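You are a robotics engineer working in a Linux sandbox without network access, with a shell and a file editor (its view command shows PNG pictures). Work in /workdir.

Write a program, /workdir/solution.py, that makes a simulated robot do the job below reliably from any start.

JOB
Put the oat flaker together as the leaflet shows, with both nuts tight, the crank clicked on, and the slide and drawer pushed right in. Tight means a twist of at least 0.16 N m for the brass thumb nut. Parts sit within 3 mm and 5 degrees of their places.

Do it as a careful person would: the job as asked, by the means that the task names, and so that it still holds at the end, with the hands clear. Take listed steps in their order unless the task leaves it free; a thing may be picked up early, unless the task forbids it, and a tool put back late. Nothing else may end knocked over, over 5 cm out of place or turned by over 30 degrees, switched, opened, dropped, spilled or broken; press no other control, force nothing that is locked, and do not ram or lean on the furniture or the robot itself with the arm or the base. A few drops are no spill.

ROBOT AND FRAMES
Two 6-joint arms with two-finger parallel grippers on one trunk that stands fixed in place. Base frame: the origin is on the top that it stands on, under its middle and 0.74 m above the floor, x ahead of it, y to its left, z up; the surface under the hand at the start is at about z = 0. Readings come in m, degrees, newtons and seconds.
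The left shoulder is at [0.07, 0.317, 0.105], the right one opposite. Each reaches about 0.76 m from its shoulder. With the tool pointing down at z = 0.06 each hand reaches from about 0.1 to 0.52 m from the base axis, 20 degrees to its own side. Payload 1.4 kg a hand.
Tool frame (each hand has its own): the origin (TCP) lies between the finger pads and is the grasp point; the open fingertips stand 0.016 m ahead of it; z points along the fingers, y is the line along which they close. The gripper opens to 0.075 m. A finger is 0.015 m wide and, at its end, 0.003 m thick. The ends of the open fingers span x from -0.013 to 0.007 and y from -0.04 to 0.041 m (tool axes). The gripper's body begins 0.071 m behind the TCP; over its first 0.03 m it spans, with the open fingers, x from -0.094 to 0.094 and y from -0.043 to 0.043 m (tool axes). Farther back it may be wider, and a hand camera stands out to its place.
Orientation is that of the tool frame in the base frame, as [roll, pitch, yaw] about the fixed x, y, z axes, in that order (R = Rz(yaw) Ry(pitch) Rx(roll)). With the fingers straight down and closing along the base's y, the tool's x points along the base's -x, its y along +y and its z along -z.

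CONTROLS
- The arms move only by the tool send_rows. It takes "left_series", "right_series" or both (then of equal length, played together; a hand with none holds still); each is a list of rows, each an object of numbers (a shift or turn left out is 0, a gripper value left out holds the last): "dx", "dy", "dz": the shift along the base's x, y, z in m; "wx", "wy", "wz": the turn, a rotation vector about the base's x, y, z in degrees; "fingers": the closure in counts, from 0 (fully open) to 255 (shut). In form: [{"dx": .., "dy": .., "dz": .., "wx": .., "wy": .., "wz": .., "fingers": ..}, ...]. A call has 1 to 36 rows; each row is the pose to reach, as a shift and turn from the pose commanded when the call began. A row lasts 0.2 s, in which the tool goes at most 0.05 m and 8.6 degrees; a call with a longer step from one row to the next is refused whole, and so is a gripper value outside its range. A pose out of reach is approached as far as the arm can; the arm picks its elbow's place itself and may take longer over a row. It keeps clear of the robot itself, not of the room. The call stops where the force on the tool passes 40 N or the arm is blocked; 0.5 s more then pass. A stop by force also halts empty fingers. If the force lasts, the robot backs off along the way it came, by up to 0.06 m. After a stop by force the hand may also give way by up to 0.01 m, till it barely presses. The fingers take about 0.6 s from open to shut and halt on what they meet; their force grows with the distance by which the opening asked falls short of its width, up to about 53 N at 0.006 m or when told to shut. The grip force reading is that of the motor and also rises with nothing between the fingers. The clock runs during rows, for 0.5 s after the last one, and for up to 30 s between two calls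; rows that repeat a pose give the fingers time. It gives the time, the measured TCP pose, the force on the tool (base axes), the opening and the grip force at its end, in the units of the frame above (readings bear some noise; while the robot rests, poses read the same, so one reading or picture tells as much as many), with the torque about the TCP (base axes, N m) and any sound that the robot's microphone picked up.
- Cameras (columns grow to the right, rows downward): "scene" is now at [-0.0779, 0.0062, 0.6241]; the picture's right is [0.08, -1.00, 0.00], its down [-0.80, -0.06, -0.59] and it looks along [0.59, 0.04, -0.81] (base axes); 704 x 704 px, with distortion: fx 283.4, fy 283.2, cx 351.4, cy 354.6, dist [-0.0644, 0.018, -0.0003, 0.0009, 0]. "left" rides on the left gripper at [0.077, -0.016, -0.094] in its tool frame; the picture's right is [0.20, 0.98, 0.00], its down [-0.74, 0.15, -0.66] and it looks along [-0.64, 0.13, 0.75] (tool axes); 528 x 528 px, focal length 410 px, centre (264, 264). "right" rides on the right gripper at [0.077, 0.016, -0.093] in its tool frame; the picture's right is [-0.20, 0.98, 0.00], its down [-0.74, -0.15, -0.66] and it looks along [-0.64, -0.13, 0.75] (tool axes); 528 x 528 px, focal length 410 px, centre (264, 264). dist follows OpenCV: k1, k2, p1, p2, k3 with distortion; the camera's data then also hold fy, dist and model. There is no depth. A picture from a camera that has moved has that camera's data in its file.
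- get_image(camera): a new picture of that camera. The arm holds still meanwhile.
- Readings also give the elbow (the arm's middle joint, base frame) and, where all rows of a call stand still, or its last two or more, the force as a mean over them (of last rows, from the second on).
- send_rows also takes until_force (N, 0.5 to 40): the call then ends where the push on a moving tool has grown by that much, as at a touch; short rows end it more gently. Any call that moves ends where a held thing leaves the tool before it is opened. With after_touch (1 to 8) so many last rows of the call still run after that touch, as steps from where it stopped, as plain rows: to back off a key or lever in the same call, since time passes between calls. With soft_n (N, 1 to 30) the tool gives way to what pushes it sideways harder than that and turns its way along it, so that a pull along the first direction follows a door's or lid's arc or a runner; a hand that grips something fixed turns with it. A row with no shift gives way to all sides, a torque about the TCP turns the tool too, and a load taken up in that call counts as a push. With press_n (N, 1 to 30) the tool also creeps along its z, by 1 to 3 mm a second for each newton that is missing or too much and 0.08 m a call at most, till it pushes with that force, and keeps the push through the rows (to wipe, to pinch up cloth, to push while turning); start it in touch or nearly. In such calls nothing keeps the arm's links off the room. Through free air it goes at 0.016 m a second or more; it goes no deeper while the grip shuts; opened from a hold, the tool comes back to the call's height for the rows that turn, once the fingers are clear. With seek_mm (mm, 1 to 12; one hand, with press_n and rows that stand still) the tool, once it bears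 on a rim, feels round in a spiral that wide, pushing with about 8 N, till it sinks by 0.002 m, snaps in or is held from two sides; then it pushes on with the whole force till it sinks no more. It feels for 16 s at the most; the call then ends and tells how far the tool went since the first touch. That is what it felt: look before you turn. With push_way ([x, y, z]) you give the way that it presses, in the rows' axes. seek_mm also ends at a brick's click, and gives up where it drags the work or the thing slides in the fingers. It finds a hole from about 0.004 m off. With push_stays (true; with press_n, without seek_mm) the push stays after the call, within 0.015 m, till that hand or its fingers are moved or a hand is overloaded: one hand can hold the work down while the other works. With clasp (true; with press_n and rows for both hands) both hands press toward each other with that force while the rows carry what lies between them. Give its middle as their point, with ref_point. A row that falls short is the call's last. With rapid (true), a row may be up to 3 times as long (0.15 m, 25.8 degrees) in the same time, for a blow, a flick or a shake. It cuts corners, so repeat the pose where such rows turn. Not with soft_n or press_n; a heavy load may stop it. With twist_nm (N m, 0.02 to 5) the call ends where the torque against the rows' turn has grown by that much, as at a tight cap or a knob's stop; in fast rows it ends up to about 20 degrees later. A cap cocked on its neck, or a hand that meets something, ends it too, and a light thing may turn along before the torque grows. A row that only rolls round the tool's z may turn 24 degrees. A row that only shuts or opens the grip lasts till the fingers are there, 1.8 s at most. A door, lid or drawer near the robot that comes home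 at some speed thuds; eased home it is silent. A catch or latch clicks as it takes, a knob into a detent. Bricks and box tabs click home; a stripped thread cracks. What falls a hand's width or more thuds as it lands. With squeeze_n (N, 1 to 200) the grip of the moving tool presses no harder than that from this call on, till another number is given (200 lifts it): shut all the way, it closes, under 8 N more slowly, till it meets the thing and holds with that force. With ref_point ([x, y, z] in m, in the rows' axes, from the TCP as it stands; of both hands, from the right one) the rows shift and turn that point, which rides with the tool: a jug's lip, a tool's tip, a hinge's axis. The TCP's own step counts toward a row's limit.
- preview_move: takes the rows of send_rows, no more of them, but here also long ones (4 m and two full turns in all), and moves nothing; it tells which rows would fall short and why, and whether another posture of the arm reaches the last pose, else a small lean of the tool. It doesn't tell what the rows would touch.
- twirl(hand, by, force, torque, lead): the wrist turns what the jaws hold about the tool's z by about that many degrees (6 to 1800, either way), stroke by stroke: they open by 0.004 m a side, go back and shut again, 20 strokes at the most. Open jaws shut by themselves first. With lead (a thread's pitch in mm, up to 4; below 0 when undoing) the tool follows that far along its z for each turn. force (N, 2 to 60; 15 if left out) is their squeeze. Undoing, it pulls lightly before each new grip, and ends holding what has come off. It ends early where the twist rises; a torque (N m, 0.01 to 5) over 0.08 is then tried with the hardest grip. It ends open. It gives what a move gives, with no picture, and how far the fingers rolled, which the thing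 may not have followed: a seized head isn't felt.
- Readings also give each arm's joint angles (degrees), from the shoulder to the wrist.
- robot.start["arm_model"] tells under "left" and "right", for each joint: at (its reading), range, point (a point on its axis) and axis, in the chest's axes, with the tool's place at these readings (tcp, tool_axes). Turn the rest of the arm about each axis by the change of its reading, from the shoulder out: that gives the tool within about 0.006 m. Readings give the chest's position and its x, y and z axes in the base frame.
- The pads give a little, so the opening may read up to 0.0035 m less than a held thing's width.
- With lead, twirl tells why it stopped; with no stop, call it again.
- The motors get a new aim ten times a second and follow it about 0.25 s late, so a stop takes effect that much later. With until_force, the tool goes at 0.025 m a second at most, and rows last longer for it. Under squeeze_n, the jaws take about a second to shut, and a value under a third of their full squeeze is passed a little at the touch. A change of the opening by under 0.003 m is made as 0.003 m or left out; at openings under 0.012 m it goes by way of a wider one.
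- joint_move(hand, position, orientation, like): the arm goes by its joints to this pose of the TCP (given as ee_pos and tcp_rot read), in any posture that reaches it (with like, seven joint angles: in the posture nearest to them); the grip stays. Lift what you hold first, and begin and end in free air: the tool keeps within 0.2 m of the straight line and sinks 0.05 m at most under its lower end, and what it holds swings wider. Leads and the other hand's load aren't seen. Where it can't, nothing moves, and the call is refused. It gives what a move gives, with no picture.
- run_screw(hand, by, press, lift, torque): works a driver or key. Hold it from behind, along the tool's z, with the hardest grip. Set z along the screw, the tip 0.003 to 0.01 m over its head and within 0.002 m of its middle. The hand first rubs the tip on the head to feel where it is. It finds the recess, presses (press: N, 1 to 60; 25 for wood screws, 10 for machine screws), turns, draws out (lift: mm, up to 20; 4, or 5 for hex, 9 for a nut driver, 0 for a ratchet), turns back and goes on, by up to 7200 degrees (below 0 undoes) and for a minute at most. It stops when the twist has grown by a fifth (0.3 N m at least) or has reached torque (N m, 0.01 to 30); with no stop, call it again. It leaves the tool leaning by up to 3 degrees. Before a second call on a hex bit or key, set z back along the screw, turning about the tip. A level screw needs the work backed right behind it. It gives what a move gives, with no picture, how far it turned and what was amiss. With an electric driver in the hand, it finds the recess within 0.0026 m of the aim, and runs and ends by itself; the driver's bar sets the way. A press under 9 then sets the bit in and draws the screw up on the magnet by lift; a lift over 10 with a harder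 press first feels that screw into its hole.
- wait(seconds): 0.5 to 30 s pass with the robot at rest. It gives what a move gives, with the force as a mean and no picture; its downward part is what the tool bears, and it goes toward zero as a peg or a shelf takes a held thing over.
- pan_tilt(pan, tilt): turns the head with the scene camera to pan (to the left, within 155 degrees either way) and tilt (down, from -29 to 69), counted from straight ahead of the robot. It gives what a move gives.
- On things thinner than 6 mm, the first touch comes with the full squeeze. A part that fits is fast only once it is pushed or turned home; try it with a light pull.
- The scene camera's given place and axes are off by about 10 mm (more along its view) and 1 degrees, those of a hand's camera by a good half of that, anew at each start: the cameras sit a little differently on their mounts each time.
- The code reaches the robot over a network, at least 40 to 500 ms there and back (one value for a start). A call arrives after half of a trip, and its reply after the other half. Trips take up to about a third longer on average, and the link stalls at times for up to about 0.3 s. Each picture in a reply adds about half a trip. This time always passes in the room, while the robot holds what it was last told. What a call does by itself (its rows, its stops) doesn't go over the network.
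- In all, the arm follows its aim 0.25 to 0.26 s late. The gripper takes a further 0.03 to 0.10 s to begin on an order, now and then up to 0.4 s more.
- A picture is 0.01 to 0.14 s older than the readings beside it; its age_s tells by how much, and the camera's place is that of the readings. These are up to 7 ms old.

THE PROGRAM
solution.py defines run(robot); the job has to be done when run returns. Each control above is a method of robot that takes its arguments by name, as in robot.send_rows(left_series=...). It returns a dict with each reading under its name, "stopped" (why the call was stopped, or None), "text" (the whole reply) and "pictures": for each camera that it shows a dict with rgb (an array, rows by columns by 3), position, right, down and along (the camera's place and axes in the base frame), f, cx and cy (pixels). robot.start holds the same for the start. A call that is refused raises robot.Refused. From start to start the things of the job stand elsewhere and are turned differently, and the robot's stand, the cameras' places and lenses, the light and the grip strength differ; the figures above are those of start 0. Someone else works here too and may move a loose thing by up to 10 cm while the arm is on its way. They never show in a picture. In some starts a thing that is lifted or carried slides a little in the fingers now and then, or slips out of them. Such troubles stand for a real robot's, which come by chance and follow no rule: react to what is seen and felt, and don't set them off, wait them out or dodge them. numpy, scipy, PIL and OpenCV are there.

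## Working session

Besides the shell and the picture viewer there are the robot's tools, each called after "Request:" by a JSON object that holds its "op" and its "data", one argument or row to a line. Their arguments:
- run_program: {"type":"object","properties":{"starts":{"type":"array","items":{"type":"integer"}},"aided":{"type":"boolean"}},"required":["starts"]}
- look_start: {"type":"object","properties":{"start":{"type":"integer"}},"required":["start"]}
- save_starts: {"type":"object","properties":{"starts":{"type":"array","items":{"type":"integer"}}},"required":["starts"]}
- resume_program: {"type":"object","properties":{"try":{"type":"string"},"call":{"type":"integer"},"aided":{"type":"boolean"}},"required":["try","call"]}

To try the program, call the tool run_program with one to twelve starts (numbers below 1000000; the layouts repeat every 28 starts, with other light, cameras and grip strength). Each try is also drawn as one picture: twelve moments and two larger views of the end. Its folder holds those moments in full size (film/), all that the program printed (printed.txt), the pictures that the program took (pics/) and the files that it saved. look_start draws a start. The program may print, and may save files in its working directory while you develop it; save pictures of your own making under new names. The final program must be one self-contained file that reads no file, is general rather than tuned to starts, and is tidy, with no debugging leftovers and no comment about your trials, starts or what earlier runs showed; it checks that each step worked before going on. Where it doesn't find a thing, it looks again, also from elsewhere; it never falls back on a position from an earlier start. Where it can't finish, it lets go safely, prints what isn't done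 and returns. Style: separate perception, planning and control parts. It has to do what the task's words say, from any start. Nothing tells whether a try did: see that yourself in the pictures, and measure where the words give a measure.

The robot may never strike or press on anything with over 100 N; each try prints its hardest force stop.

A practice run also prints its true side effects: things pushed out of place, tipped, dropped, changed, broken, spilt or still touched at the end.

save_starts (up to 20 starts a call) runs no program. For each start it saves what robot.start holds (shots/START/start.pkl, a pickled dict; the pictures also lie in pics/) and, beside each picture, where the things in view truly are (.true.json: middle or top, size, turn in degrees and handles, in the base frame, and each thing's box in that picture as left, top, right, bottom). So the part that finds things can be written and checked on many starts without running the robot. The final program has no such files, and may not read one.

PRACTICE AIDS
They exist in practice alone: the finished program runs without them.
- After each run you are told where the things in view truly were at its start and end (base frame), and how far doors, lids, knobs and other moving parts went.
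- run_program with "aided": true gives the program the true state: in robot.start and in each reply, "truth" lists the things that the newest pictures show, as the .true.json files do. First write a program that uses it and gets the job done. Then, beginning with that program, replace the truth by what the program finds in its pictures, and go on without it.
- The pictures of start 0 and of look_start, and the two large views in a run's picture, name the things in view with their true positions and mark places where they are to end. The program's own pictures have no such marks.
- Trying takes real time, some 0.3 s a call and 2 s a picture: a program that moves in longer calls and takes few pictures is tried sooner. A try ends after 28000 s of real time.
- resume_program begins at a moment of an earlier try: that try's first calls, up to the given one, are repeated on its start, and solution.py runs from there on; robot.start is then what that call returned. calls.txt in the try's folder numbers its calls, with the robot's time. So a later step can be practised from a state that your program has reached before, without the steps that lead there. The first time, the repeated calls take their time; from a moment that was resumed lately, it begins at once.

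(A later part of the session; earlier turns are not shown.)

```bash
cd /workdir; cat src/m_job.py src/l_fastening.py
```

```text
# =====================================================================================
# The job
# =====================================================================================


class Step:
    """One part to put in, and how far that has got."""

    def __init__(self, title, name, seats, *details):
        self.title, self.name, self.make_seats, self.details = title, name, seats, details
        self.part = self.seat = None
        self.snapped = self.done = False

    def seats(self, world):
        on_hopper = self.name in ("slide", "lid")
        return self.make_seats(world.named("hopper")[0] if on_hopper else world.frame, *self.details)


def leaflet():
    ends, sides = ((1, "back"), (-1, "front")), ((1, "left"), (-1, "right"))
    steps = [Step("%s %s bush" % (a, b), "bush", bush_seats, end, side) for end, a in ends for side, b in sides]
    steps += [Step(name, name, roller_seats, end, name) for end, name in ((1, "short roller"), (-1, "long roller"))]
    steps += [Step(word + " guard", "guard", guard_seats, end) for end, word in ends]
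    steps += [Step(word + " " + name, name, seats, side) for name, seats in (("clamp", clamp_seats), ("nut", nut_seats))
              for side, word in sides]
    return steps + [Step(name, name, seats) for name, seats in (
        ("crank", crank_seats), ("hopper", hopper_seats), ("slide", slide_seats), ("drawer", drawer_seats), ("lid", lid_seats))]


class Job(Fastening):
    """Goes through the leaflet."""

    ATTEMPTS = 10
    HANDLES = {"slide": (-15.5, 0, 8), "drawer": (-30.1, 0, 29.8)}

    def __init__(self, robot):
        super().__init__(robot)
        self.steps = leaflet()

    def run(self):
        try:
            self.survey()
            for step in self.steps:
                self.persist(step)
        except Trouble as trouble:
            print("Gave up: %s." % trouble)
            print("Not done: %s." % ", ".join(step.title for step in self.steps if not step.done))
            log("GAVE UP", traceback.format_exc())  #D
        else:
            print("The flaker is put together.")
        self.stand_clear()
        log("END")  #D

    def persist(self, step):
        for attempt in range(1, self.ATTEMPTS + 1):
            try:
                self.recover()
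                self.find_lost()
                return self.carry_out(step)
            except Trouble as trouble:
                log("TROUBLE", step.title, trouble)  #D
                if attempt == self.ATTEMPTS:
                    raise

    def carry_out(self, step):
        if step.part not in self.world.things:
            seats = step.seats(self.world)
            thing = self.next_loose(step.name)
            self.clear_way(thing, seats)
            self.put_in(step, thing, self.fetch(thing, seats))
        elif not self.inspect(step.part, step.seat, out=step.seat.play):
            thing, step.part = step.part, None
            self.retake(thing, step.seat)
            self.put_in(step, thing, step.seat)
        self.make_fast(step)
        self.watcher, step.done = None, True

    def clear_way(self, thing, seats):
        """Moves the loose parts aside that lie where this one is to go."""
        places = [place for seat in seats for place in (seat.home, seat.route[0])]
        for other in in_the_way(self.world, thing.shape, places, thing):
            step = next(step for step in self.steps if step.name == other.kind.name)
            self.make_way(other, [] if step.name in ("slide", "lid") else step.seats(self.world))

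    def put_in(self, step, thing, seat):
        """Puts a held part into its seat, lets go and sees that it sits there."""
        arm = thing.holder
        try:
            if step.name == "nut":
                self.start_thread(thing, seat)
            else:
                self.enter(thing, seat)
                self.sink(thing, seat)
            if step.name == "crank":
                self.click_on(thing, seat)
        except Trouble:
            if not thing.dropped:
                self.draw_out(thing, seat)
                raise
            if seat.out(thing.pose) > seat.depth + 0.005:
                raise
        self.let_go(thing, seat)
        step.part, step.seat, step.snapped, thing.fitted = thing, seat, arm.snapped, True
        if not self.inspect(thing, seat, list(filter(None, (arm, self.watcher))), seat.play):
            raise Trouble("the %s sits badly" % step.name)
        self.watcher = None

    def make_fast(self, step):
        thing, seat = step.part, step.seat
        if step.name == "nut":
            thing.place = seat.out_by(seat.out(thing.place))
            self.screw_down(thing, seat)
        elif step.name == "crank" and not step.snapped:
            self.press_on(thing, seat)
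        elif step.name in self.HANDLES:
            self.push_home(thing, seat, self.HANDLES[step.name])
        if step.name != "hopper":
            thing.place = seat.resting(thing.place)

    def stand_clear(self):
        """Leaves both hands empty and folded away."""
        for action in (self.recover, lambda: self.park(self.left), lambda: self.park(self.right)):
            try:
                action()
            except Trouble as trouble:
                print("Could not stand clear: %s." % trouble)


def run(robot):
    Job(robot).run()
# =====================================================================================
# Control: screwing and pushing home
# =====================================================================================


class Fastening(Handling):
    """What makes a part fast once it has been put in."""

    TIGHT = 0.36

    def start_thread(self, nut, seat):
        """Sets a held nut on its stud.  The thread has caught when a light pull leaves the nut there."""
        arm, random = nut.holder, np.random.default_rng(0)
        for attempt in range(10):
            aside = pose(np.cross(Z, random.normal(0, min(attempt, 5) * 0.0002, 3)))
            self.travel(arm, seat.route[0] @ inverse(nut.grip))
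            self.sight(nut, seat.base)
            places = [aside @ seat.at(row) for row in seat.entry]
            arm.settle(places[0] @ inverse(nut.grip))
            self.sight(nut, seat.base)
            log("hover", difference(places[0], nut.pose) * U)  #D
            self.lead(nut, places[1:] + places[-1:] + places[-2::-1])
            log("pulled", attempt, difference(seat.place, nut.pose) * U, arm.force)  #D
            if seat.out(nut.pose) < seat.depth:
                return self.lead(nut, [seat.place])
        raise Trouble("the nut does not catch on its thread")

    def screw_down(self, nut, seat):
        """Turns a nut down stroke by stroke, with a grip that slips before it could harm the thread."""
        arm, tools = turning_strokes(self.world, nut)
        if tools is None or len(tools) < 5:
            raise Trouble("no hand can turn the nut")
        log("strokes", arm.side, len(tools), tools[0][2, 2])  #D
        advance = THREAD_PITCH * MM * abs(wrap(yaw_of(tools[-1]) - yaw_of(tools[0]))) / 360
        self.travel(arm, lifted(nut.place @ tools[len(tools) // 2], 0.02), 0.034)
        self.steady(arm, self.world.frame)
        poses = list(nut.place @ tools)
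        back = poses[len(poses) // 2:0:-1]
        strokes = (seat.out(nut.place) + 0.0015) / advance
        for stroke in range(int(1.1 * strokes) + 8):
            rows = [lifted(T, 0.004) for T in back] + [lifted(poses[0], 0.001), poses[0], poses[0]]
            self.must(arm.through(rows, opening=0.033, squeeze_n=200))
            self.must(arm.through(poses[:2], opening=0, squeeze_n=34))
            log("stroke", "%.2f" % arm.twist, arm.opening * 1e3, difference(poses[1], arm.pose) * U)  #D
            if not 0.02 < arm.opening < 0.026:
                raise Trouble("the fingers missed the nut")
            if arm.twist < 0.11 and stroke < 1.1 * strokes:
                self.must(arm.through(poses[2:]))
                nut.place = lifted(nut.place, -min(advance, seat.out(nut.place)))
                poses = list(nut.place @ tools)
                back = poses[:0:-1]
            elif self.tighten(arm, poses[1:]):
                nut.place = seat.home
                return self.withdraw(arm, seat)
            else:
                back = poses[min(5, len(poses) - 1):0:-1]
        self.withdraw(arm, seat)
        raise Trouble("the nut does not get tight")

    def tighten(self, arm, poses):
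        """Turns on in small steps with a hard grip; tells whether the nut took the full twist."""
        arm.fingers(0, squeeze_n=200)
        for T in [T for a, b in zip(poses[:4], poses[1:]) for T in between(a, b, 1, 2.1)]:
            self.must(arm.through([T]))
            log("tighten", "%.2f" % arm.twist, arm.torque[2])  #D
            if arm.twist > self.TIGHT:
                self.must(arm.through([arm.pose]))
                return True
        return False

    def click_on(self, crank, seat):
        """Pushes a held crank along its axle, harder and harder, till it snaps on."""
        places = [seat.out_by(-0.001)] * 3
        for force in (4, 10, 14, 17, 19):
            self.lead(crank, places, seat, force)
            log("push", force, difference(seat.home, crank.pose) * U, crank.holder.force)  #D
            if crank.holder.snapped or seat.out(crank.pose) > 0.004:
                break
        self.lead(crank, places, seat, [force / 2, 0, 0])

    def push(self, thing, seat, point, stroke, forces, most=60):
        """Pushes a point of a thing with shut fingertips: by the stroke, then with each force; tells if it snapped."""
        for arm, tool in pushing_poses(self.world, thing, point, stroke, most):
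            try:
                self.travel(arm, pose(-0.02 * unit(stroke)) @ tool, 0.0)
            except Trouble:
                continue
            self.steady(arm, seat.base, thing)
            arm.snapped = False
            arm.settle(tool)
            for force in forces:
                poses = between(arm.goal, pose(stroke) @ tool, 0.004) + [pose(stroke) @ tool] * 2
                stopped = arm.through(poses, forces=force * unit(stroke), point=PUSH_POINT)
                log("pushed", force, stopped, difference(pose(stroke) @ tool, arm.pose) * U, arm.force)  #D
                if arm.snapped or stopped:
                    break
            arm.through([arm.goal] * 2, forces=np.outer([force / 2 * (not stopped), 0], unit(stroke)), point=PUSH_POINT)
            arm.line(pose(stroke - 0.025 * unit(stroke)) @ tool)
            return arm.snapped
        raise Trouble("no hand can push the %s" % thing.kind.name)

    def press_on(self, crank, seat):
        """Pushes the hub of a crank that hangs on its axle till it snaps, or is seen to be right on."""
        hub = apply(crank.place, [0, -0.0197, 0])
        snapped = self.push(crank, seat, hub, 0.002 * seat.inward, (8, 14, 20, 26, 32, 36), 35)
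        if not self.inspect(crank, seat) or not snapped and seat.out(crank.place) > 0.001:
            raise Trouble("the crank does not click on")

    def push_home(self, thing, seat, handle):
        """Pushes a part that runs in a guide right in, by a point of it given in millimetres."""
        for force in (3, 4, 7, 12):
            stroke = seat.inward * (seat.out(thing.place) + 0.0015)
            self.push(thing, seat, apply(thing.place, np.array(handle) * MM), stroke, [force])
            thing.place = seat.home
            if self.inspect(thing, seat) and seat.out(thing.place) < 0.0012:
                return
        raise Trouble("the %s does not go right in" % thing.kind.name)
```

```bash
cd /workdir; cat src/k_handling.py src/j_skills.py src/i_control.py
```

```text
# =====================================================================================
# Control: picking up, putting down and putting in
# =====================================================================================


class Handling(Looking):
    """What the two arms can do with one part at a time."""

    def pick(self, thing, move):
        """Takes a thing up from the table."""
        self.hover(thing, move)
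        found = find_again(self.world, self.cameras.of_hand(move.arm), thing)
        show(found, "before grasp")  #D
        if found.support[thing] < 0.4:
            raise Trouble("the %s is no longer where it lay" % thing.kind.name)
        found.accept()
        self.take(thing, move, move.source.way)

    def retake(self, thing, seat):
        """Takes a part out of its seat again."""
        move = plan_retaking(self.world, thing, seat)
        if move is None:
            raise Trouble("no hand can get at the %s" % thing.kind.name)
        self.hover(thing, move)
        self.steady(move.arm, seat.base, thing)
        self.take(thing, move, (seat.out(thing.pose) - seat.out(seat.route[0])) * seat.inward)

    def hover(self, thing, move):
        opening = thing.kind.widths[move.grasp] + 2 * move.source.gap
        self.travel(move.arm, pose(move.source.way) @ thing.pose @ thing.kind.grasps[move.grasp], opening)

    def take(self, thing, move, away):
        arm, kind = move.arm, thing.kind
        grasp, width = kind.grasps[move.grasp], kind.widths[move.grasp]
        if arm.settle(thing.pose @ grasp) or norm(difference(arm.pose, thing.pose @ grasp)[:3]) > 0.006:
            arm.line(pose(move.source.way) @ thing.pose @ grasp)
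            raise Trouble("the hand cannot get at the %s" % kind.name)
        arm.fingers(0, squeeze_n=50)
        miss = difference(np.eye(4), inverse(arm.pose) @ thing.pose @ grasp)
        log("closed", arm.opening * 1e3, width * 1e3, miss * U, arm.force)  #D
        if not -0.004 < arm.opening - width < 0.003:
            self.withdraw(arm, move.source)
            raise Trouble("the fingers missed the %s" % kind.name)
        thing.holder, thing.width, arm.snapped = arm, arm.opening, False
        thing.grip = thing.grasped = displaced(np.eye(4), miss * [1, 0, 1, 0, 1, 0]) @ inverse(grasp)
        arm.weight, arm.centre = WEIGHTS[kind.name], apply(thing.grip, thing.shape.middle)
        self.lead(thing, between(thing.pose, pose(away) @ thing.pose, 0.012))
        self.sight(thing)

    def withdraw(self, arm, stop):
        arm.weight = 0.0
        arm.fingers(arm.opening + 2 * stop.gap + 0.001)
        arm.line(pose(stop.way) @ arm.goal)

    def let_go(self, thing, stop):
        arm, thing.place, thing.holder = thing.holder, thing.pose, None
        self.withdraw(arm, stop)

    def put_down(self, thing, stop):
        arm = thing.holder
        self.travel(arm, stop.route[0] @ inverse(thing.grip))
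        arm.line(lifted(stop.place, -0.002) @ inverse(thing.grip), step=0.01)
        self.let_go(thing, stop)
        thing.place = stop.place

    def fetch(self, thing, seats):
        """Takes a loose thing in a grasp that suits one of the seats; gives that seat."""
        for _ in range(5):
            self.locate(thing)
            moves = plan_moves(self.world, thing, seats)
            if moves is None:
                raise Trouble("no hand can take the %s to its place" % thing.kind.name)
            log("moves", thing.kind.name, thing.middle * 1e3, [(m.arm.side, m.grasp, (m.target.place @ thing.kind.grasps[m.grasp])[:3, 2], m.target.place[:2, 3] * 1e3) for m in moves])  #D
            self.pick(thing, moves[0])
            if len(moves) == 1:
                return moves[0].target
            self.put_down(thing, moves[0].target)
        raise Trouble("the %s does not come to lie as needed" % thing.kind.name)

    def make_way(self, thing, seats):
        """Moves a loose thing to a free spot, and if it can, to one that suits its own seats."""
        self.locate(thing)
        moves = plan_detour(self.world, thing, seats)
        if moves is None:
            raise Trouble("the %s cannot be moved out of the way" % thing.kind.name)
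        log("detour", thing.kind.name, thing.middle * 1e3, [(m.arm.side, m.grasp, (m.target.place @ thing.kind.grasps[m.grasp])[:3, 2], m.target.place[:2, 3] * 1e3) for m in moves])  #D
        self.pick(thing, moves[0])
        self.put_down(thing, moves[0].target)

    def lead(self, thing, places, seat=None, pushes=0.0):
        """Leads a held thing through poses, pushing it into the seat with so many newtons."""
        arm, tools = thing.holder, [place @ inverse(thing.grip) for place in places]
        if seat is None:
            return self.must(arm.through(tools))
        point = apply(thing.grip @ inverse(seat.home), seat.edge)
        return self.must(arm.through(tools, forces=np.outer(pushes, seat.inward), point=point))

    def enter(self, thing, seat):
        """Gets a held part started in its seat, trying round about where it stays on the rim."""
        arm, random = thing.holder, np.random.default_rng(0)
        self.travel(arm, seat.route[0] @ inverse(thing.grip))
        for attempt in range(12):
            if attempt == (0 if seat.view else 2):
                self.watch(thing, seat)
            if attempt == 0:
                self.sight(thing, seat.base)
            aside = pose(np.cross(seat.inward, random.normal(0, min(attempt, 8) * 0.0002, 3)))
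            places = [aside @ seat.at(row) for row in seat.entry]
            arm.settle(places[0] @ inverse(thing.grip))
            self.sight(thing, seat.base)
            log("hover", difference(places[0], thing.pose) * U)  #D
            log("sag", arm.joints - arm.aim, arm.bracing(arm.aim, -Z, arm.centre))  #D
            self.lead(thing, places[1:] + places[-1:], seat, seat.push * np.clip(np.arange(len(places)) + 3.5 - len(places), 0, 1))
            short = seat.out(thing.pose) - seat.out(places[-1])
            log("entered", attempt, "short %.1f" % (short * 1e3), difference(places[-1], thing.pose) * U, arm.force)  #D
            if short < 0.4 * (seat.depth - seat.out(places[-1])):
                return
            self.lead(thing, [pose(-0.006 * seat.inward) @ places[-2], pose(-0.006 * seat.inward) @ places[0]])
        raise Trouble("the %s does not go in" % thing.kind.name)

    def sink(self, thing, seat):
        """Takes a part that has entered its seat as far as the hand goes along, rocking it where it sticks."""
        goal = seat.out(seat.place)
        self.lead(thing, between(seat.out_by(seat.out(thing.pose)), seat.out_by(goal - 0.002), 0.005))
        for rocking in (1.5, 3, 3, 4, 4, 4):
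            log("sunk", rocking, "short %.1f" % ((seat.out(thing.pose) - goal) * 1e3), difference(seat.place, thing.pose) * U, thing.holder.force)  #D
            if seat.out(thing.pose) < 1.2 * goal + 0.0012:
                break
            deeper = seat.out_by(max(goal - 0.002, seat.out(thing.pose) - 0.008))
            self.lead(thing, [displaced(deeper, np.r_[0, 0, 0, sign * rocking * axis]) for axis in seat.axes.T for sign in BOTH]
                      + between(deeper, seat.out_by(max(goal - 0.002, seat.out(deeper) - 0.005)), 0.005))
        self.lead(thing, [seat.out_by(seat.out(thing.pose))])

    def draw_out(self, thing, seat):
        """Takes a held part back to where it is clear of its seat."""
        length = seat.out(seat.route[0]) - seat.out(thing.pose)
        if length > 0 and norm(thing.middle - apply(seat.home, thing.shape.middle)) < seat.depth + 0.03:
            self.lead(thing, between(thing.pose, pose(-length * seat.inward) @ thing.pose, 0.008))

    def recover(self):
        """After a failed step, sets down what the hands still hold."""
        self.watcher = None
        for arm in self.arms:
            thing = self.world.load(arm)
            if thing and thing.dropped:
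                thing.place, thing.holder, arm.weight = thing.pose, None, 0.0
                self.world.lose(thing)
            elif thing:
                self.set_aside(thing)

    def find_lost(self):
        while self.world.lost:
            thing = self.world.lost.pop()
            self.search(thing.kind, thing.middle)

    def set_aside(self, thing):
        arm = thing.holder
        grasping = Grasping(self.world, arm, thing)
        grasp = int(np.argmin(np.abs(thing.kind.grasps - inverse(thing.grip)).sum(axis=(1, 2))))
        for stop in sorted(table_halts(self.world, thing), key=lambda each: grasping.costs(each)[grasp]):
            grasping.check(stop, grasp)
            if np.isfinite(grasping.costs(stop)[grasp]):
                return self.put_down(thing, stop)
        raise Trouble("there is no room to put the %s down" % thing.kind.name)

    def next_loose(self, name):
        """The loose part of a kind that lies nearest to the frame."""
        stand = KINDS.get(STOOD.get(name))
        if stand and not self.world.named(STANDS[stand.name][0][0]) and (self.world.named(stand.name) or self.search(stand)):
            self.locate(self.world.named(stand.name)[0], 0.08)
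            self.world.unpack(self.world.named(stand.name)[0])
        if not self.world.loose(name) and not self.search(KINDS[name]):
            raise Trouble("no %s is to be found" % name)
        return min(self.world.loose(name), key=lambda thing: norm(thing.middle - self.world.frame.middle))
# =====================================================================================
# Control: travelling and looking
# =====================================================================================


ASIDE, BEHIND = (85, -5, 85, 60, 90, 0), (135, 20, 60, 80, 90, 0)


class Motion:
    """Takes the arms through free air."""

    def __init__(self, robot):
        self.robot = robot
        self.left, self.right = self.arms = Arm(robot, "left"), Arm(robot, "right")
        self.world = World(self.arms)
        self.margin, self.watcher = 0.04, None

    @staticmethod
    def must(stopped):
        if stopped:
            raise Trouble("an arm was stopped: " + stopped)

    def carried_spheres(self, arm, opening=None):
        spheres, load = arm.spheres(max(arm.opening, opening or 0)), self.world.load(arm)
        spheres = spheres[(spheres[:, 3] > 0.0055) | (spheres[:, 2] > 0.012) | (np.abs(spheres[:, 2]) < 0.003)]
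        if load is None:
            return spheres
        return np.vstack([spheres, np.c_[apply(load.grip, load.shape.spheres[:, :3]), load.shape.spheres[:, 3]]])

    def path(self, arm, joints, opening=None):
        planner = PathPlanner(Space(self.world, arm), self.carried_spheres(arm, opening))
        for margin in (self.margin, self.margin / 2):
            rows = planner.path(arm.aim, joints, margin)
            if rows is not None:
                return paced(arm.kin, rows, planner.room(rows))
        return None

    def travel_joints(self, arm, joints, opening=None):
        rows = self.path(arm, joints, opening)
        if rows is None:
            raise Trouble("no free way for the %s arm" % arm.side)
        self.must(arm.play(rows, opening))
        arm.anchor()

    def travel(self, arm, T, opening=None):
        """Takes a hand to a pose; the other arm makes room, unless one of the two is to watch the other."""
        if self.watcher is None:
            self.park(self.world.other(arm))
        if norm(difference(arm.goal, T) * [1, 1, 1, 0.003, 0.003, 0.003]) > 0.12:
            arm.correction = np.zeros(6)
        self.travel_joints(arm, arm.joints_for([T])[0], opening)

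    def park(self, arm, postures=(ASIDE, BEHIND)):
        """Folds an arm away into the first of the postures, unless it is in one of them."""
        postures = [np.array(posture, float) * [1 if arm is self.left else -1, 1, 1, 1, 1, 1] for posture in postures]
        if all(np.abs(arm.aim - joints).max() > 3 for joints in postures):
            arm.correction = np.zeros(6)
            self.travel_joints(arm, postures[0])

    def rise(self):
        """Draws both hands up and back from where they begin, before anything is known of the table."""
        for arm in self.arms:
            arm.play(np.linspace(arm.aim, np.r_[arm.aim[0], ASIDE[1:]], 12)[1:], Arm.FULL_OPENING)
            self.park(arm, [BEHIND])

    def nearer_arms(self, point):
        return sorted(self.arms, key=lambda arm: norm(arm.kin.mount[:3, 3] - point))


class Looking(Motion):
    """Brings the cameras to bear on things."""

    def __init__(self, robot):
        super().__init__(robot)
        self.cameras = Cameras(robot, self.world)

    def look(self, arm, target, distance, elevation, azimuth=None, skip=()):
        """A picture of the target by a hand's camera, or None if that hand has no view of it."""
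        opening = None if self.world.load(arm) else Arm.FULL_OPENING
        for T in viewpoints(self.world, arm, target, distance, elevation, azimuth, self.margin, skip):
            try:
                self.travel(arm, T, opening)
            except Trouble:
                continue
            return self.cameras.of_hand(arm)
        return None

    def overview(self, pan=0):
        for arm in self.arms:
            self.park(arm, [BEHIND])
        return self.cameras.of_head(pan)

    def survey(self):
        """Finds out what stands where, and how the arms and the cameras differ from their readings."""
        self.rise()
        for pan in (0, 25, -25):
            picture = self.overview(pan)
            Stocktaking(self.world, picture).find_all()
            if not any(map(self.world.missing, SET_OUT)):
                break
        if not self.world.named("frame"):
            raise Trouble("the frame is not to be seen")
        self.world.frame = self.world.named("frame")[0]
        self.world.things.append(obstacle(shift(self.world.table[1, 0]), (40, 100), (-900, 900), (0, 900)))
        self.calibrate()
        self.cameras.align_head(picture)

    def calibrate(self):
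        """Looks at the frame from several sides with each hand, to learn where the hands truly are."""
        calibration, frame = Calibration(self.world), self.world.frame
        for arm, side in zip(self.arms, BOTH):
            self.margin, mounted = 0.045, 0.0
            for distance, elevation, azimuth in ((0.26, 35, 45), (0.2, 25, 80), (0.2, 55, 120), (0.2, 15, 15),
                                                 (0.3, 55, 70), (0.17, 25, 45), (0.2, 50, 0)):
                picture = self.look(arm, apply(frame.place, [0, 0, 0.09]), distance, elevation, -side * azimuth, [frame])
                if picture is None:
                    continue
                if mounted < 0.85:
                    mounted, arm.camera = max((mounted, arm.camera), camera_on_hand(arm, picture), key=lambda p: p[0])
                    picture = self.cameras.of_hand(arm)
                spreads = np.array([0.008] * 3 + [2.5] * 3)
                support, T = find_anyhow(picture, FRAME, inverse(picture.pose) @ frame.place, spreads, 90)
                if support > 0.55:
                    calibration.add(arm, T)
                    self.margin = 0.035
            if len(calibration.sightings[arm]) < 3:
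                raise Trouble("the %s hand cannot make out the frame" % arm.side)
        self.margin = 0.02

    def locate(self, thing, reach=0.03):
        """Looks at a loose thing from nearby, and fixes its pose and those of its neighbours."""
        for arm in self.nearer_arms(thing.middle):
            picture = self.look(arm, thing.middle, 0.14 + 1.5 * thing.shape.radius, 50, skip=[thing])
            found = picture and find_on_table(self.world, picture, thing, reach)
            if found: show(found, "locate " + thing.kind.name)  #D
            if found and found.support[thing] > 0.5 and found.count[thing] > 60:
                found.accept()
                thing.tumbled = False
                self.refresh_near(picture, thing)
                if thing.kind.name != "hopper" or self.find_slot(thing, picture):
                    return
        self.world.lose(thing)
        raise Trouble("the %s is not where it lay" % thing.kind.name)

    def find_slot(self, hopper, picture):
        """Settles at which end the hopper has its slot; but for that it looks the same both ways round."""
        views = [(arm, end) for arm in self.nearer_arms(hopper.middle) for end in BOTH]
        views.sort(key=lambda view: view[1] * hopper.place[:3, 0] @ unit(hopper.middle - view[0].kin.mount[:3, 3]))
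        while True:
            for end in BOTH * (picture is not None):
                darkness = slot_darkness(self.world, picture, hopper, end)
                log("slot", end, darkness)  #D
                if darkness is not None and not 0.1 < darkness < 0.25:
                    if (darkness > 0.1) == (end > 0):
                        hopper.place = hopper.place @ turn(Z, 180)
                    return True
            if not views:
                return False
            arm, end = views.pop(0)
            picture = self.look(arm, apply(hopper.place, [0.048 * end, 0, 0.022]), 0.2, 30, yaw_of(hopper.place) + 90 * (1 + end))
            if picture is not None:
                find_again(self.world, picture, hopper).accept()

    def refresh_near(self, picture, thing):
        for other in self.world.things:
            loose = other.kind.name in KINDS and other is not self.world.frame and not other.fitted and not other.holder
            if loose and other is not thing and norm(other.middle - thing.middle) < other.shape.radius + 0.15:
                found = Adjustment(self.world, [picture], {other: ON_TABLE}, reaches=(24, 10, 5, 3, 2, 2))
                if found.support[other] > 0.55 and found.count[other] > 40 and norm(found.moved(other)) < 0.025:
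                    other.place = found.poses[other]

    def search(self, kind, last_seen=None):
        """Looks for a missing thing: where it was last seen, from the head, and behind what stands tall."""
        count = len(self.world.named(kind.name))

        def found_in(picture):
            if picture is not None:
                Stocktaking(self.world, picture).find([kind], tumbled=kind.name not in STANDS, least=0.9)
            return len(self.world.named(kind.name)) > count

        def found_near(spot):
            return any(found_in(self.look(arm, spot * [1, 1, 0] + 0.02 * Z, 0.28, 65)) for arm in self.nearer_arms(spot))

        picture = self.overview()
        if found_in(picture) or last_seen is not None and found_near(last_seen):
            return True
        tall = [thing for thing in self.world.things if thing.kind.name in KINDS and 0.04 < thing.top < 0.26]
        tops = [thing.middle * [1, 1, 0] + Z * thing.top for thing in sorted(tall, key=lambda each: -each.top)]
        return any(found_near(picture.on_table(picture.project(apply(inverse(picture.pose), top)))) for top in tops)

    def sight(self, thing, *anchors):
        """Fixes where a held thing is in the hand, and where the hand is against the anchors."""
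        pictures = [self.cameras.of_hand(arm) for arm in (thing.holder, self.watcher) if arm]
        seen = find_in_hand(self.world, pictures, thing, anchors)
        show(seen, "sight")  #D
        return seen.support[thing]

    def look_at_seat(self, arm, seat, point):
        """A picture of a point at a seat, from the side of the flaker that the arm is on; or None."""
        distance, elevation, azimuth = seat.view or (0.17, 35, 55)
        azimuth = yaw_of(self.world.frame.place) + (azimuth if arm is self.right else -azimuth)
        near = [thing for thing in self.world.things if thing.shape.distance(apply(inverse(thing.pose), point[None]))[0] < 0.025]
        picture = self.look(arm, point, distance, elevation, azimuth, near)
        if picture is not None:
            align(self.world, picture, seat.base)
        return picture

    def watch(self, thing, seat):
        """Has the free hand look on as a held part goes into its seat."""
        self.watcher = self.world.other(thing.holder)
        if self.look_at_seat(self.watcher, seat, seat.mouth - 0.005 * seat.inward) is None:
            self.watcher = None

    def inspect(self, thing, seat, arms=(), out=0.0):
        """Tells whether a part sits well, as seen by these arms from where they are or else from the side."""
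        def views():
            if arms:
                yield [self.cameras.of_hand(arm) for arm in arms]
            self.watcher = None
            for arm in self.nearer_arms(thing.middle):
                yield list(filter(None, [self.look_at_seat(arm, seat, thing.middle)]))

        seen = False
        for pictures in filter(None, views()):
            found = find_in_seat(self.world, pictures, thing, seat)
            show(found, "inspect")  #D
            if found.support[thing] > 0.45 and found.count[thing] > 25:
                seen = found.accept()
                log("error", thing.kind.name, difference(seat.home, thing.place) * U)  #D
                if seat.holds(thing, out):
                    return True
        if not seen:
            self.world.lose(thing)
            raise Trouble("the %s is not in its place" % thing.kind.name)
        return False

    def steady(self, arm, *anchors):
        """Fixes where an empty hand is against the anchors."""
        align(self.world, self.cameras.of_hand(arm), *anchors)
# =====================================================================================
# Control: one arm, with its friction and its errors made up for
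# =====================================================================================


class Trouble(Exception):
    """A step has failed; it may be worth trying again."""


class Arm:
    """Poses here are where the tool truly is, as far as the cameras have shown."""

    FRICTION = np.array([0.27, 0.33, 0.44, 0.38, 0.32, 0.26])
    BACKLASH = np.array([0.13, 0.02, 0.0, 0.0, 0.0, 0.02])
    STIFFNESS = np.array([80, 80, 80, 10, 10, 10.0])
    FULL_OPENING = 0.075

    def __init__(self, robot, side):
        self.robot, self.side = robot, side
        self.nominal = Kinematics(robot.start["arm_model"][side])
        self.kin = Kinematics(self.nominal.description, Kinematics.USUAL_ERRORS)
        self.heading, self.correction = np.zeros((2, 6))
        self.weight, self.centre, self.refused, self.snapped = 0.0, np.zeros(3), [], False
        self.note(robot.start)
        self.nominal_camera = self.camera = inverse(self.read_pose) @ camera_pose(robot.start["pictures"][side])
        self.command, self.aim, self.adrift = self.read_pose, self.joints, np.inf

    def note(self, reply):
        rotation = Rotation.from_euler("xyz", reply[self.side + "_tcp_rot"], degrees=True).as_matrix()
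        self.read_pose = pose(reply[self.side + "_ee_pos"], rotation)
        self.force = np.array(reply[self.side + "_ft_force"])
        self.torque = np.array(reply[self.side + "_wrist_torque"])
        self.opening, self.reply = reply[self.side + "_width"], reply
        self.snapped |= "snap" in str(reply.get("heard"))

    @property
    def joints(self):
        return self.nominal.solve(self.read_pose)[0][0] - self.BACKLASH * self.heading

    @property
    def pose(self):
        return displaced(self.kin.tool_pose(self.joints), self.correction)

    @property
    def goal(self):
        """The pose that the arm was last sent to."""
        return displaced(self.kin.tool_pose(self.aim), self.correction)

    @property
    def twist(self):
        """The torque that holds back the tool's roll: the mean of its reading and of what the joint's lag tells."""
        lag = np.radians(self.aim[5] - self.joints[5]) * self.heading[5]
        return (self.STIFFNESS[5] * lag + abs(self.torque @ self.read_pose[:3, 2])) / 2

    def spheres(self, opening=None):
        opening = self.opening if opening is None else min(opening, self.FULL_OPENING)
        return hand_spheres(int(round(opening / MM)), int(self.nominal_camera[1, 3] / MM))

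    def joints_for(self, poses):
        joints, slack = self.kin.solve([displaced(T, -self.correction) for T in poses])
        if slack.min() < -5:
            raise Trouble("the %s arm cannot reach" % self.side)
        return np.clip(joints, self.kin.low + 0.5, self.kin.high - 0.5)

    def bracing(self, joints, force, point):
        """By how much the joints' commands must lead for a point of the tool to push with a force."""
        places = self.kin.chain(joints + np.vstack([np.zeros(6), 0.01 * np.eye(6)]))[0] @ np.r_[point, 1]
        levers = (places[1:, :3] - places[0, :3]) / np.radians(0.01)
        return np.degrees(levers @ force / self.STIFFNESS)

    def _commands(self, joints, leads):
        """The poses to send, and for each the row of joints that it belongs to."""
        ahead = []
        for q, lead in zip(joints, leads):
            self.heading = np.clip(self.heading + (q - self.aim) / 0.12, -1, 1)
            self.aim = q
            ahead.append(q + self.FRICTION * self.heading + lead)
        commands = [(self.command, 0)]
        for k, T in enumerate(self.nominal.chain(ahead)[0]):
            commands += [(step, k) for step in between(commands[-1][0], T, 0.049, 8.4)]
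        return commands[1:]

    def play(self, joints, opening=None, forces=None, point=(0, 0, 0), **options):
        """Leads the arm through rows of joints, pushing with the forces; gives the reason if it was stopped."""
        leads = np.zeros((len(joints), 6))
        if forces is not None:
            leads += [self.bracing(q, f, point) for q, f in zip(joints, np.broadcast_to(forces, (len(joints), 3)))]
        if self.weight:
            leads += [self.bracing(q, self.weight * Z, self.centre) for q in joints]
        grips = [{} if width is None else {"fingers": float(np.clip(255 * (1 - width / self.FULL_OPENING), 0, 255))}
                 for width in np.broadcast_to(opening, len(joints))]
        commands = self._commands(joints, leads)
        for first in range(0, len(commands), 36):
            part = commands[first:first + 36]
            rows = [dict(zip(("dx", "dy", "dz", "wx", "wy", "wz"), map(float, difference(self.command, T))), **grips[k])
                    for T, k in part]
            self.note(self.robot.send_rows(**{self.side + "_series": rows}, **options))
            self.command, self.adrift = part[-1][0], self.adrift + 1
            hindrance = next((key for key in self.reply if "out of reach" in key or "leant on" in key), None)
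            if hindrance:
                self.refused.append(self.goal)
            if self.reply["stopped"] or hindrance:
                self.take_reading_as_command()
                self.adrift = np.inf
                return self.reply["stopped"] or hindrance
        return None

    def take_reading_as_command(self):
        self.heading = np.zeros(6)
        self.command, self.aim = self.read_pose, self.joints

    def anchor(self):
        """In free air, names the commanded pose outright, since stops and long chains of shifts leave it in doubt."""
        if self.adrift < 8:
            return
        angles = Rotation.from_matrix(self.command[:3, :3]).as_euler("xyz", degrees=True)
        try:
            self.note(self.robot.joint_move(hand=self.side, position=self.command[:3, 3].tolist(), orientation=angles.tolist(),
                                            like=list(self.reply[self.side + "_joint angles"])))
            self.adrift = 0
        except self.robot.Refused:
            pass

    def through(self, poses, **options):
        return self.play(self.joints_for(poses), **options)

    def line(self, T, step=0.02, **options):
        return self.through(between(self.goal, T, step, 300 * step), **options)

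    def fingers(self, opening, **options):
        return self.play([self.aim], opening, **options)

    def settle(self, T, **options):
        """Moves straight to a pose, slowly at the end so that the joints do not overshoot."""
        step = difference(T, self.goal)
        length = max(norm(step[:3]), norm(step[3:]) / 400, 1e-6)
        left = [d for d in (0.0, 0.002, 0.005, 0.01, 0.018, *np.arange(0.03, length, 0.02)) if d < length]
        return self.through([displaced(T, step * d / length) for d in left[::-1]], **options)
```

```bash
cd /workdir; cat src/h_planning.py; ps aux | grep -c feas
```

```text
# =====================================================================================
# Planning: room around the arms, paths, places to look from, grasps
# =====================================================================================

LINK_SPHERES = np.array([  # link; how far along it and out from it; radius
    (0, 60, 0, 40), (0, 130, 0, 40), (0, 200, 0, 42), (1, 0, 0, 56), (1, 22, 38, 54), (1, 55, 48, 52), (1, 95, 38, 44),
    (1, 135, 28, 44), (1, 175, 18, 44), (1, 215, 9, 46), (2, 0, 0, 48), (2, 35, 40, 40), (2, 74, 0, 40), (2, 74, 40, 40),
    (2, 74, 68, 38)])
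LINK_RADII = LINK_SPHERES[:, 3] * MM


def link_points(links):
    """The centres of the spheres that cover an arm, for rows of its shoulder, elbow, pitch joint and wrist."""
    along = np.diff(links, axis=1)
    along /= np.linalg.norm(along, axis=2, keepdims=True)
    across = np.cross(along[:, :1], along[:, 1:2])
    out = np.cross(along, across / np.linalg.norm(across, axis=2, keepdims=True))
    k = LINK_SPHERES[:, 0]
    return links[:, k] + MM * (LINK_SPHERES[:, 1:2] * along[:, k] + LINK_SPHERES[:, 2:3] * out[:, k])


def placed_points(poses, spheres):
    return np.einsum("nij,sj->nsi", poses[:, :3, :3], spheres[:, :3]) + poses[:, None, :3, 3]


class Space:
    """The room that one arm has: the table, all things but the skipped ones, and the other arm.

    The robot itself keeps its hands well away from its own body; the guarded spheres of the hand and the
    posts stand for that.
    """

    FAR = 0.06
    GUARDED = np.array([(-20, 0, -50, 127), (94, 0, -74, 76), (-65, 0, -117, 134)]) * MM

    def __init__(self, world, arm, skip=(), alone=False):
        self.arm, self.kin = arm, arm.kin
        self.bodies = [(thing.shape, inverse(thing.pose), thing.middle) for thing in world.things
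                       if thing.holder is not arm and thing not in skip]
        other = world.other(arm)
        T, links = other.kin.chain(other.joints)
        feet = [(*a.kin.mount[:2, 3], z, 0.06) for a in world.arms for z in (0.02, 0.09)]
        spheres = other.spheres()
        self.balls = np.array(feet) if alone else np.vstack([
            feet, np.c_[link_points(links)[0], LINK_RADII], np.c_[placed_points(T, spheres)[0], spheres[:, 3]][spheres[:, 3] > 0.003]])
        self.posts = [(a.kin.mount[:3, 3], 0.088 * Z, 0.0) for a in world.arms]
        self.posts += [(-0.095 * X, 0.7 * Z, -0.005), (0 * X, 0.072 * Z, -0.024)]
        if not alone:
            self.posts.append((links[0, 0], links[0, 1] - links[0, 0], -0.015))

    def guard_room(self, poses):
        points, gaps = placed_points(poses, self.GUARDED), []
        for foot, span, radius in self.posts:
            nearest = foot + np.clip((points - foot) @ span / (span @ span), 0, 1)[..., None] * span
            gaps.append(np.linalg.norm(points - nearest, axis=2) - self.GUARDED[:, 3] - radius)
        return np.interp(np.min(gaps, axis=(0, 2)), [-0.03, -0.02, 0, 0.025, 0.07], [-0.01, 0.0005, 0.001, 0.01, self.FAR])

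    def distance(self, points, radii):
        """The least gap for each row of spheres."""
        flat, radii = points.reshape(-1, 3), np.tile(radii, len(points))
        gap = np.minimum(flat[:, 2] - radii, self.FAR)
        tree = cKDTree(flat, balanced_tree=False, compact_nodes=False)
        for shape, back, middle in self.bodies:
            near = np.array(tree.query_ball_point(middle, shape.radius + 2 * self.FAR), int)
            local = apply(back, flat[near])
            beyond = np.maximum(np.maximum(shape.low - local, local - shape.high), 0)
            close = np.sqrt((beyond * beyond).sum(1)) - radii[near] < gap[near]
            near = near[close]
            gap[near] = np.minimum(gap[near], shape.distance(local[close]) - radii[near])
        low, high = flat.min(0) - 2 * self.FAR, flat.max(0) + 2 * self.FAR
        for ball in self.balls[((self.balls[:, :3] > low - 0.06) & (self.balls[:, :3] < high + 0.06)).all(1)]:
            away = flat - ball[:3]
            gap = np.minimum(gap, np.sqrt((away * away).sum(1)) - radii - ball[3])
        return gap.reshape(len(points), -1).min(1)

    def room(self, joints, spheres):
        """The least gap that the arm, with these spheres for its hand, has at each row of joints."""
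        T, links = self.kin.chain(joints)
        hand, arm = placed_points(T, spheres), link_points(links)
        gap = self.distance(np.concatenate([hand, arm[:, 2:]], 1), np.r_[spheres[:, 3], LINK_RADII[2:]])
        for k in range(4):
            gap = np.minimum(gap, (np.linalg.norm(hand - arm[:, k, None], axis=2) - spheres[:, 3]).min(1) - LINK_RADII[k])
        return np.minimum(gap, self.guard_room(T))


class PathPlanner:
    """Finds joint paths for one arm, whose hand and load are given as spheres in the tool frame."""

    def __init__(self, space, spheres):
        self.space, self.kin, self.spheres = space, space.kin, spheres
        self.random = np.random.default_rng(0)

    def room(self, joints):
        return self.space.room(joints, self.spheres)

    @staticmethod
    def _line(a, b):
        return a + (b - a) * np.linspace(0, 1, int(np.abs((b - a) * [1, 1, 1, 0.7, 0.6, 0.4]).max() / 1.5) + 2)[:, None]

    def path(self, start, goal, margin):
        """Joint rows from start to goal that keep the margin, save where they leave and arrive."""
        ends = np.array([start, goal])
        end_room = self.room(ends) - 0.003
        end_tips = self.kin.chain(ends)[0][:, :3, 3]

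        def free(a, b):
            rows = self._line(a, b)
            away = np.linalg.norm(self.kin.chain(rows)[0][:, None, :3, 3] - end_tips, axis=2)
            needed = np.minimum(margin, (end_room + 0.2 * away).min(1))
            return all((self.room(rows[part]) >= needed[part]).all() for part in (slice(1, None, 5), slice(None)))

        if free(start, goal):
            return self._line(start, goal)
        route = self._shortest([start, goal] + self._via_points(start, goal, margin), free)
        return None if route is None else np.vstack([self._line(a, b) for a, b in zip(route, route[1:])])

    def _via_points(self, start, goal, margin):
        found = []
        for q in (start, goal):
            T = self.kin.tool_pose(q)
            backed = [T @ shift(z=-d) for d in (0.04, 0.08)] + [lifted(T, d) for d in (0.03, 0.06, 0.1)]
            joints, slack = self.kin.solve(backed + [shift(x=-d) @ T for d in (0.03, 0.06)])
            found += list(joints[slack > 0])
        for part in np.linspace(0, 1, 5):
            q = start + part * (goal - start)
            found += [q - [0, up, bend, 0, 0, 0] for up, bend in ((8, 8), (15, 5), (5, 20), (20, 25), (35, 10), (25, -15))]
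            found += list(q + self.random.normal([0, -12, -12, 0, 0, 0], [15, 15, 15, 15, 10, 10], (5, 6)))
        found = np.clip(found, self.kin.low + 2, self.kin.high - 2)
        found[:, 2] = np.maximum(found[:, 2], 32)
        return list(found[self.room(found) > margin / 2])

    @staticmethod
    def _shortest(nodes, free):
        """Cheapest route from node 0 to node 1; edges are only tested when a route needs them."""
        nodes = np.array(nodes)
        cost = np.linalg.norm((nodes[:, None] - nodes) * [1, 1, 1, 0.6, 0.6, 0.4], axis=2) + 5
        tested = set()
        for _ in range(300):
            total, before = dijkstra(cost, indices=0, return_predecessors=True)
            if not np.isfinite(total[1]):
                return None
            route = [1]
            while route[-1] != 0:
                route.append(before[route[-1]])
            for edge in zip(route, route[1:]):
                if edge not in tested and not free(nodes[edge[0]], nodes[edge[1]]):
                    cost[edge] = cost[edge[::-1]] = 0
                    break
                tested.update((edge, edge[::-1]))
            else:
                return nodes[route[::-1]]
        return None


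VIEW_TURNS = np.array([turn(Z, yaw) @ turn(Y, -pitch) @ turn(X, lean) @ FINGERS_DOWN for yaw in range(-180, 180, 15)
                       for pitch in range(-30, 61, 10) for lean in range(-45, 46, 15)])


def viewpoints(world, arm, target, distance, elevation, azimuth=None, room=0.02, skip=(), limit=3):
    """Tool poses from which the hand's camera sees the target, the best first.

    The camera should look down by the elevation and, if one is given, toward the azimuth.
    """
    ranges = distance * np.array([1.0, 1.15, 1.35])
    poses = np.repeat(VIEW_TURNS, len(ranges), axis=0)
    ranges = np.tile(ranges, len(VIEW_TURNS))
    sight = poses[:, :3, :3] @ arm.camera[:3, :3] @ unit([0, -0.17, 1])
    eyes = target - sight * ranges[:, None]
    poses[:, :3, 3] = eyes - poses[:, :3, :3] @ arm.camera[:3, 3]
    q, slack = arm.kin.solve(poses)
    cost = np.abs(np.degrees(np.arcsin(-sight[:, 2])) - elevation) + 60 * (ranges / distance - 1)
    cost += 0.04 * np.abs(q - arm.joints).sum(1) + 0.1 * np.abs(q[:, 4] - 90)
    if azimuth is not None:
        cost += 0.7 * np.abs(wrap(np.degrees(np.arctan2(sight[:, 1], sight[:, 0])) - azimuth))
    order = np.flatnonzero(slack > 3)
    order = order[np.argsort(cost[order])]
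    space, spheres, found = Space(world, arm), arm.spheres(), []
    hiding = Space(world, arm, skip, alone=True)
    for batch in np.array_split(order, max(1, len(order) // 25)):
        if len(batch) == 0 or len(found) >= limit:
            break
        batch = batch[space.room(q[batch], spheres) > room]
        for i in batch:
            line = eyes[i] + np.linspace(0, 0.88, 25)[:, None] * (target - eyes[i])
            if len(found) < limit and hiding.distance(line[None], np.zeros(len(line)))[0] > 0.004:
                found.append(poses[i])
    return found


def paced(kin, joints, room):
    """Thins a dense joint path out to rows of one time step each, shorter where there is little room."""
    poses = kin.chain(joints)[0]
    moves = np.diff(poses[:, :3, 3], axis=0)
    turned = Rotation.from_matrix(poses[1:, :3, :3] @ poses[:-1, :3, :3].transpose(0, 2, 1)).magnitude()
    lengths = np.maximum(np.linalg.norm(moves, axis=1), 0.33 * turned)
    time = np.r_[0, np.cumsum(lengths / np.clip(0.012 + 0.9 * np.minimum(room[1:], room[:-1]), 0.012, 0.044) + 1e-9)]
    ticks = np.linspace(0, time[-1], int(time[-1]) + 2)[1:]
    return np.stack([np.interp(ticks, time, column) for column in joints.T], 1)


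class Stop:
    """A pose of a thing where it is taken or left.

    way is the shift that takes the open hand clear of there, and gap is how far each finger opens.
    The route lists poses that the thing passes through in the hand, the farthest first, and the mouth
    is a point that the hand's camera should see from the first of them.
    """

    def __init__(self, place, way, gap, route=None, mouth=None):
        self.place, self.way, self.gap, self.mouth = place, np.asarray(way, float), gap, mouth
        self.route = route or [pose(way) @ place]


Move = collections.namedtuple("Move", "arm grasp source target")


def table_stop(thing, place):
    height = np.ptp(apply(place, thing.shape.corners)[:, 2])
    return Stop(place, Z * (0.012 + min(height, 0.022)), 0.006)


class Grasping:
    """Rates the grasps of one thing, for one arm."""

    def __init__(self, world, arm, thing):
        self.arm, self.kind = arm, thing.kind
        self.space = Space(world, arm, [thing], alone=True)
        self.known = {}

    def costs(self, stop):
        """What each grasp costs at a stop, as far as is known; infinite where it cannot be done."""
        if stop not in self.known:
            tools = stop.place @ self.kind.grasps
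            q, slack = self.arm.kin.solve(tools)
            camera = tools[:, 2] @ self.arm.nominal_camera[:, 3]
            able = (slack > 2.5) & (camera > 0.022) & (self.space.guard_room(tools) > 0)
            for T in self.arm.refused:
                able &= (np.abs(tools - T)[:, :3] * [4, 4, 4, 22]).max(axis=(1, 2)) > 1
            for place in stop.route + [pose(stop.way) @ stop.place]:
                slack[able] = np.minimum(slack[able], self.arm.kin.solve(place @ self.kind.grasps[able])[1])
                able &= slack > 2.5
            lean = np.degrees(np.arccos(np.clip(-tools[:, 2, 2], -1, 1)))
            cost = self.kind.costs / 2 + 0.3 * np.maximum(10 - slack, 0) + 0.02 * np.abs(q[:, 4] - 90) + 0.03 * lean
            cost += 20 * max(0.0, norm((stop.place - self.arm.kin.mount)[:2, 3]) - 0.42)
            if stop.mouth is not None:
                cameras = stop.route[0] @ self.kind.grasps @ self.arm.nominal_camera
                sight = stop.mouth - cameras[:, :3, 3]
                cost += 6 * ((sight * cameras[:, :3, 2]).sum(1) < 0.8 * np.linalg.norm(sight, axis=1))
            self.known[stop] = np.where(able, cost, np.inf), set()
        return self.known[stop][0]

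    def check(self, stop, grasp):
        """Adds the cost for want of room to one grasp; tells whether that was still to do."""
        costs, checked = self.known[stop]
        if grasp in checked:
            return False
        checked.add(grasp)
        tool = stop.place @ self.kind.grasps[grasp]
        joints = self.arm.kin.solve([pose(stop.way * part) @ tool for part in (0, 0.3, 0.6, 1)])[0]
        room = self.space.room(joints, self.arm.spheres(self.kind.widths[grasp] + 2 * stop.gap)).min()
        if room > 0 and len(stop.route) > 1:
            joints = self.arm.kin.solve(np.array(stop.route) @ self.kind.grasps[grasp])[0]
            room = min(room, self.space.room(joints, self.arm.spheres(self.kind.widths[grasp])).min())
        costs[grasp] += np.inf if room < 0.0005 else 1500 * max(0.003 - room, 0) + 150 * max(0.01 - room, 0)
        return True


def cheapest_moves(graspings, source, targets, halts=(), limit=np.inf, direct=True):
    """The cheapest chain of moves from the source to a target, by way of halts on the table; or None."""
    stops = [source, *halts, *targets]
    first_target, size = 1 + len(halts), len(graspings[0].kind.grasps)

    def row(k):
        return np.concatenate([grasping.costs(stops[k]) for grasping in graspings])

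    costs = np.array([row(k) for k in range(len(stops))])
    links = np.array([(costs + costs[k]).min(1) for k in range(len(stops))]) + 10
    for _ in range(1200):
        links[first_target:] = np.inf
        links[0, first_target:] += 0 if direct else np.inf
        total, before = dijkstra(links, indices=0, return_predecessors=True)
        chain = [first_target + int(np.argmin(total[first_target:]))]
        if not total[chain[0]] < limit:
            return None
        while chain[0] != 0:
            chain.insert(0, before[chain[0]])
        moves, changed = [], set()
        for a, b in zip(chain, chain[1:]):
            which, grasp = divmod(int(np.argmin(costs[a] + costs[b])), size)
            moves.append(Move(graspings[which].arm, grasp, stops[a], stops[b]))
            changed.update(k for k in (a, b) if graspings[which].check(stops[k], grasp))
        if not changed:
            return moves
        for k in changed:
            costs[k] = row(k)
            links[k] = links[:, k] = (costs + costs[k]).min(1) + 10
    return None


def free_spots(world, thing, count=6):
    """Points on the table, within easy reach and apart from each other, where a thing has room."""
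    spots = np.array([(x, y, 0.0) for x in np.arange(0.14, 0.47, 0.02) for y in np.arange(-0.5, 0.51, 0.02)])
    others = [other for other in world.things if other is not thing]
    others += [obstacle(world.frame.place, (-100, 70), (-155, -80), (0, 130))]
    room = np.min([np.min([other.shape.distance(apply(inverse(other.pose), spots + [0, 0, z])) for other in others], 0)
                   for z in (0.005, 0.05, 0.1)], axis=0) - thing.shape.radius
    reach = np.array([np.linalg.norm(spots - arm.kin.mount[:3, 3], axis=1) for arm in world.arms])
    merit = np.minimum(room, 0.08) - 0.5 * np.abs(reach.min(0) - 0.3) + 0.03 * (reach.max(0) < 0.42)
    merit[(room < 0.012) | (reach.min(0) < 0.2)] = -np.inf
    chosen = []
    while len(chosen) < count and np.isfinite(merit.max()):
        chosen.append(spots[np.argmax(merit)])
        merit[np.linalg.norm(spots - chosen[-1], axis=1) < 0.1] = -np.inf
    return chosen


def table_halts(world, thing):
    kind = thing.kind
    return [table_stop(thing, kind.at(spot, yaw, lying)) for spot in free_spots(world, thing)
            for lying in kind.lying[:1] for yaw in kind.yaws(lying, 22.5)]


def plan_moves(world, thing, targets):
    """Moves that bring a loose thing to one of the targets, setting it down on the way if need be."""
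    graspings = [Grasping(world, arm, thing) for arm in world.arms]
    source = table_stop(thing, thing.place)
    moves = cheapest_moves(graspings, source, targets, limit=26)
    if moves is None:
        moves = cheapest_moves(graspings, source, targets, table_halts(world, thing))
    return moves


def plan_detour(world, thing, targets):
    """Moves that begin by setting a loose thing down elsewhere."""
    graspings = [Grasping(world, arm, thing) for arm in world.arms]
    source, halts = table_stop(thing, thing.place), table_halts(world, thing)
    return cheapest_moves(graspings, source, targets, halts, direct=False) or cheapest_moves(graspings, source, halts)


def plan_retaking(world, thing, seat):
    """The move that takes a part which sits badly and puts it into its seat anew; or None."""
    graspings = [Grasping(world, arm, thing) for arm in world.arms]
    moves = cheapest_moves(graspings, Stop(thing.place, seat.way, seat.gap), [seat])
    return moves and moves[0]


def turning_strokes(world, nut, step=8):
    """The arm, and its tool poses in the nut's frame, for the longest clockwise stroke round a nut."""
    best = (-np.inf, None, None)
    for arm in world.arms:
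        space = Space(world, arm, [nut], alone=True)
        outward = np.degrees(np.arctan2(*(nut.middle - arm.kin.mount[:3, 3])[1::-1])) - yaw_of(nut.place)
        for lean in (10, 15, 20, 25, 30, 35):
            grasp = shift(z=0.008) @ turn(Y, -lean) @ FINGERS_DOWN @ shift(z=-FINGERTIP)
            tools = np.array([turn(Z, outward - angle) @ grasp for angle in np.arange(-7, 8) * step])
            joints, slack = arm.kin.solve(nut.place @ tools)
            able = (slack > 4) & (space.room(joints, arm.spheres(0.034)) > 0.002)
            runs, count = ndimage.label(able)
            if count:
                tools = tools[runs == np.argmax(np.bincount(runs[able]))]
                best = max(best, (len(tools) * step - lean, arm, tools), key=lambda row: row[0])
    return best[1:]


def in_the_way(world, zone, places, but):
    """The loose parts that a shape would come close to in any of some poses."""
    points = placed_points(np.array(places), zone.spheres).reshape(-1, 3)
    return [thing for thing in world.things if thing.kind.name in WEIGHTS and not thing.fitted and thing is not but
            and thing.shape.distance(apply(inverse(thing.pose), points)).min() < 0.008]


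PUSH_POINT = np.array([0.001, 0, FINGERTIP])


def pushing_poses(world, thing, point, stroke, most=60):
    """Arms with their tool poses from which shut fingertips can push a point of a thing by the stroke; the best first."""
    along = unit(stroke)
    rotations = np.array([turn(Z, yaw) @ turn(Y, -pitch) @ FINGERS_DOWN @ turn(Z, roll) for yaw in range(-180, 180, 15)
                          for pitch in range(10, 91, 10) for roll in range(-180, 180, 30)])
    slant = np.degrees(np.arccos(np.clip(rotations[:, :3, 2] @ along, -1, 1)))
    tools, slant = pose(point) @ rotations[slant <= most] @ pose(-PUSH_POINT), slant[slant <= most]
    found = []
    for arm in world.arms:
        spheres, able, cost = arm.spheres(0), np.arange(len(tools)), slant.copy()
        around, pushed = Space(world, arm, [thing], alone=True), spheres[spheres[:, 2] < 0.005]
        for step in (-0.02 * along, 0 * along, stroke / 2, stroke):
            joints, slack = arm.kin.solve(pose(step) @ tools[able])
            able, joints = able[slack > 5], joints[slack > 5]
            if len(able):
                room = around.room(joints, spheres)
                own = placed_points(inverse(thing.pose) @ tools[able], pushed)
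                own = (thing.shape.distance(own.reshape(-1, 3)).reshape(len(able), -1) - pushed[:, 3]).min(1)
                cost[able] += 800 * np.maximum(0.012 - room, 0) + 0.5 * np.maximum(12 - slack[slack > 5], 0)
                able = able[(room > 0.003) & (own > 0.002)]
        found += [(cost[k], arm, tools[k]) for k in able]
    return [row[1:] for row in sorted(found, key=lambda row: row[0])[:3]]
2
```

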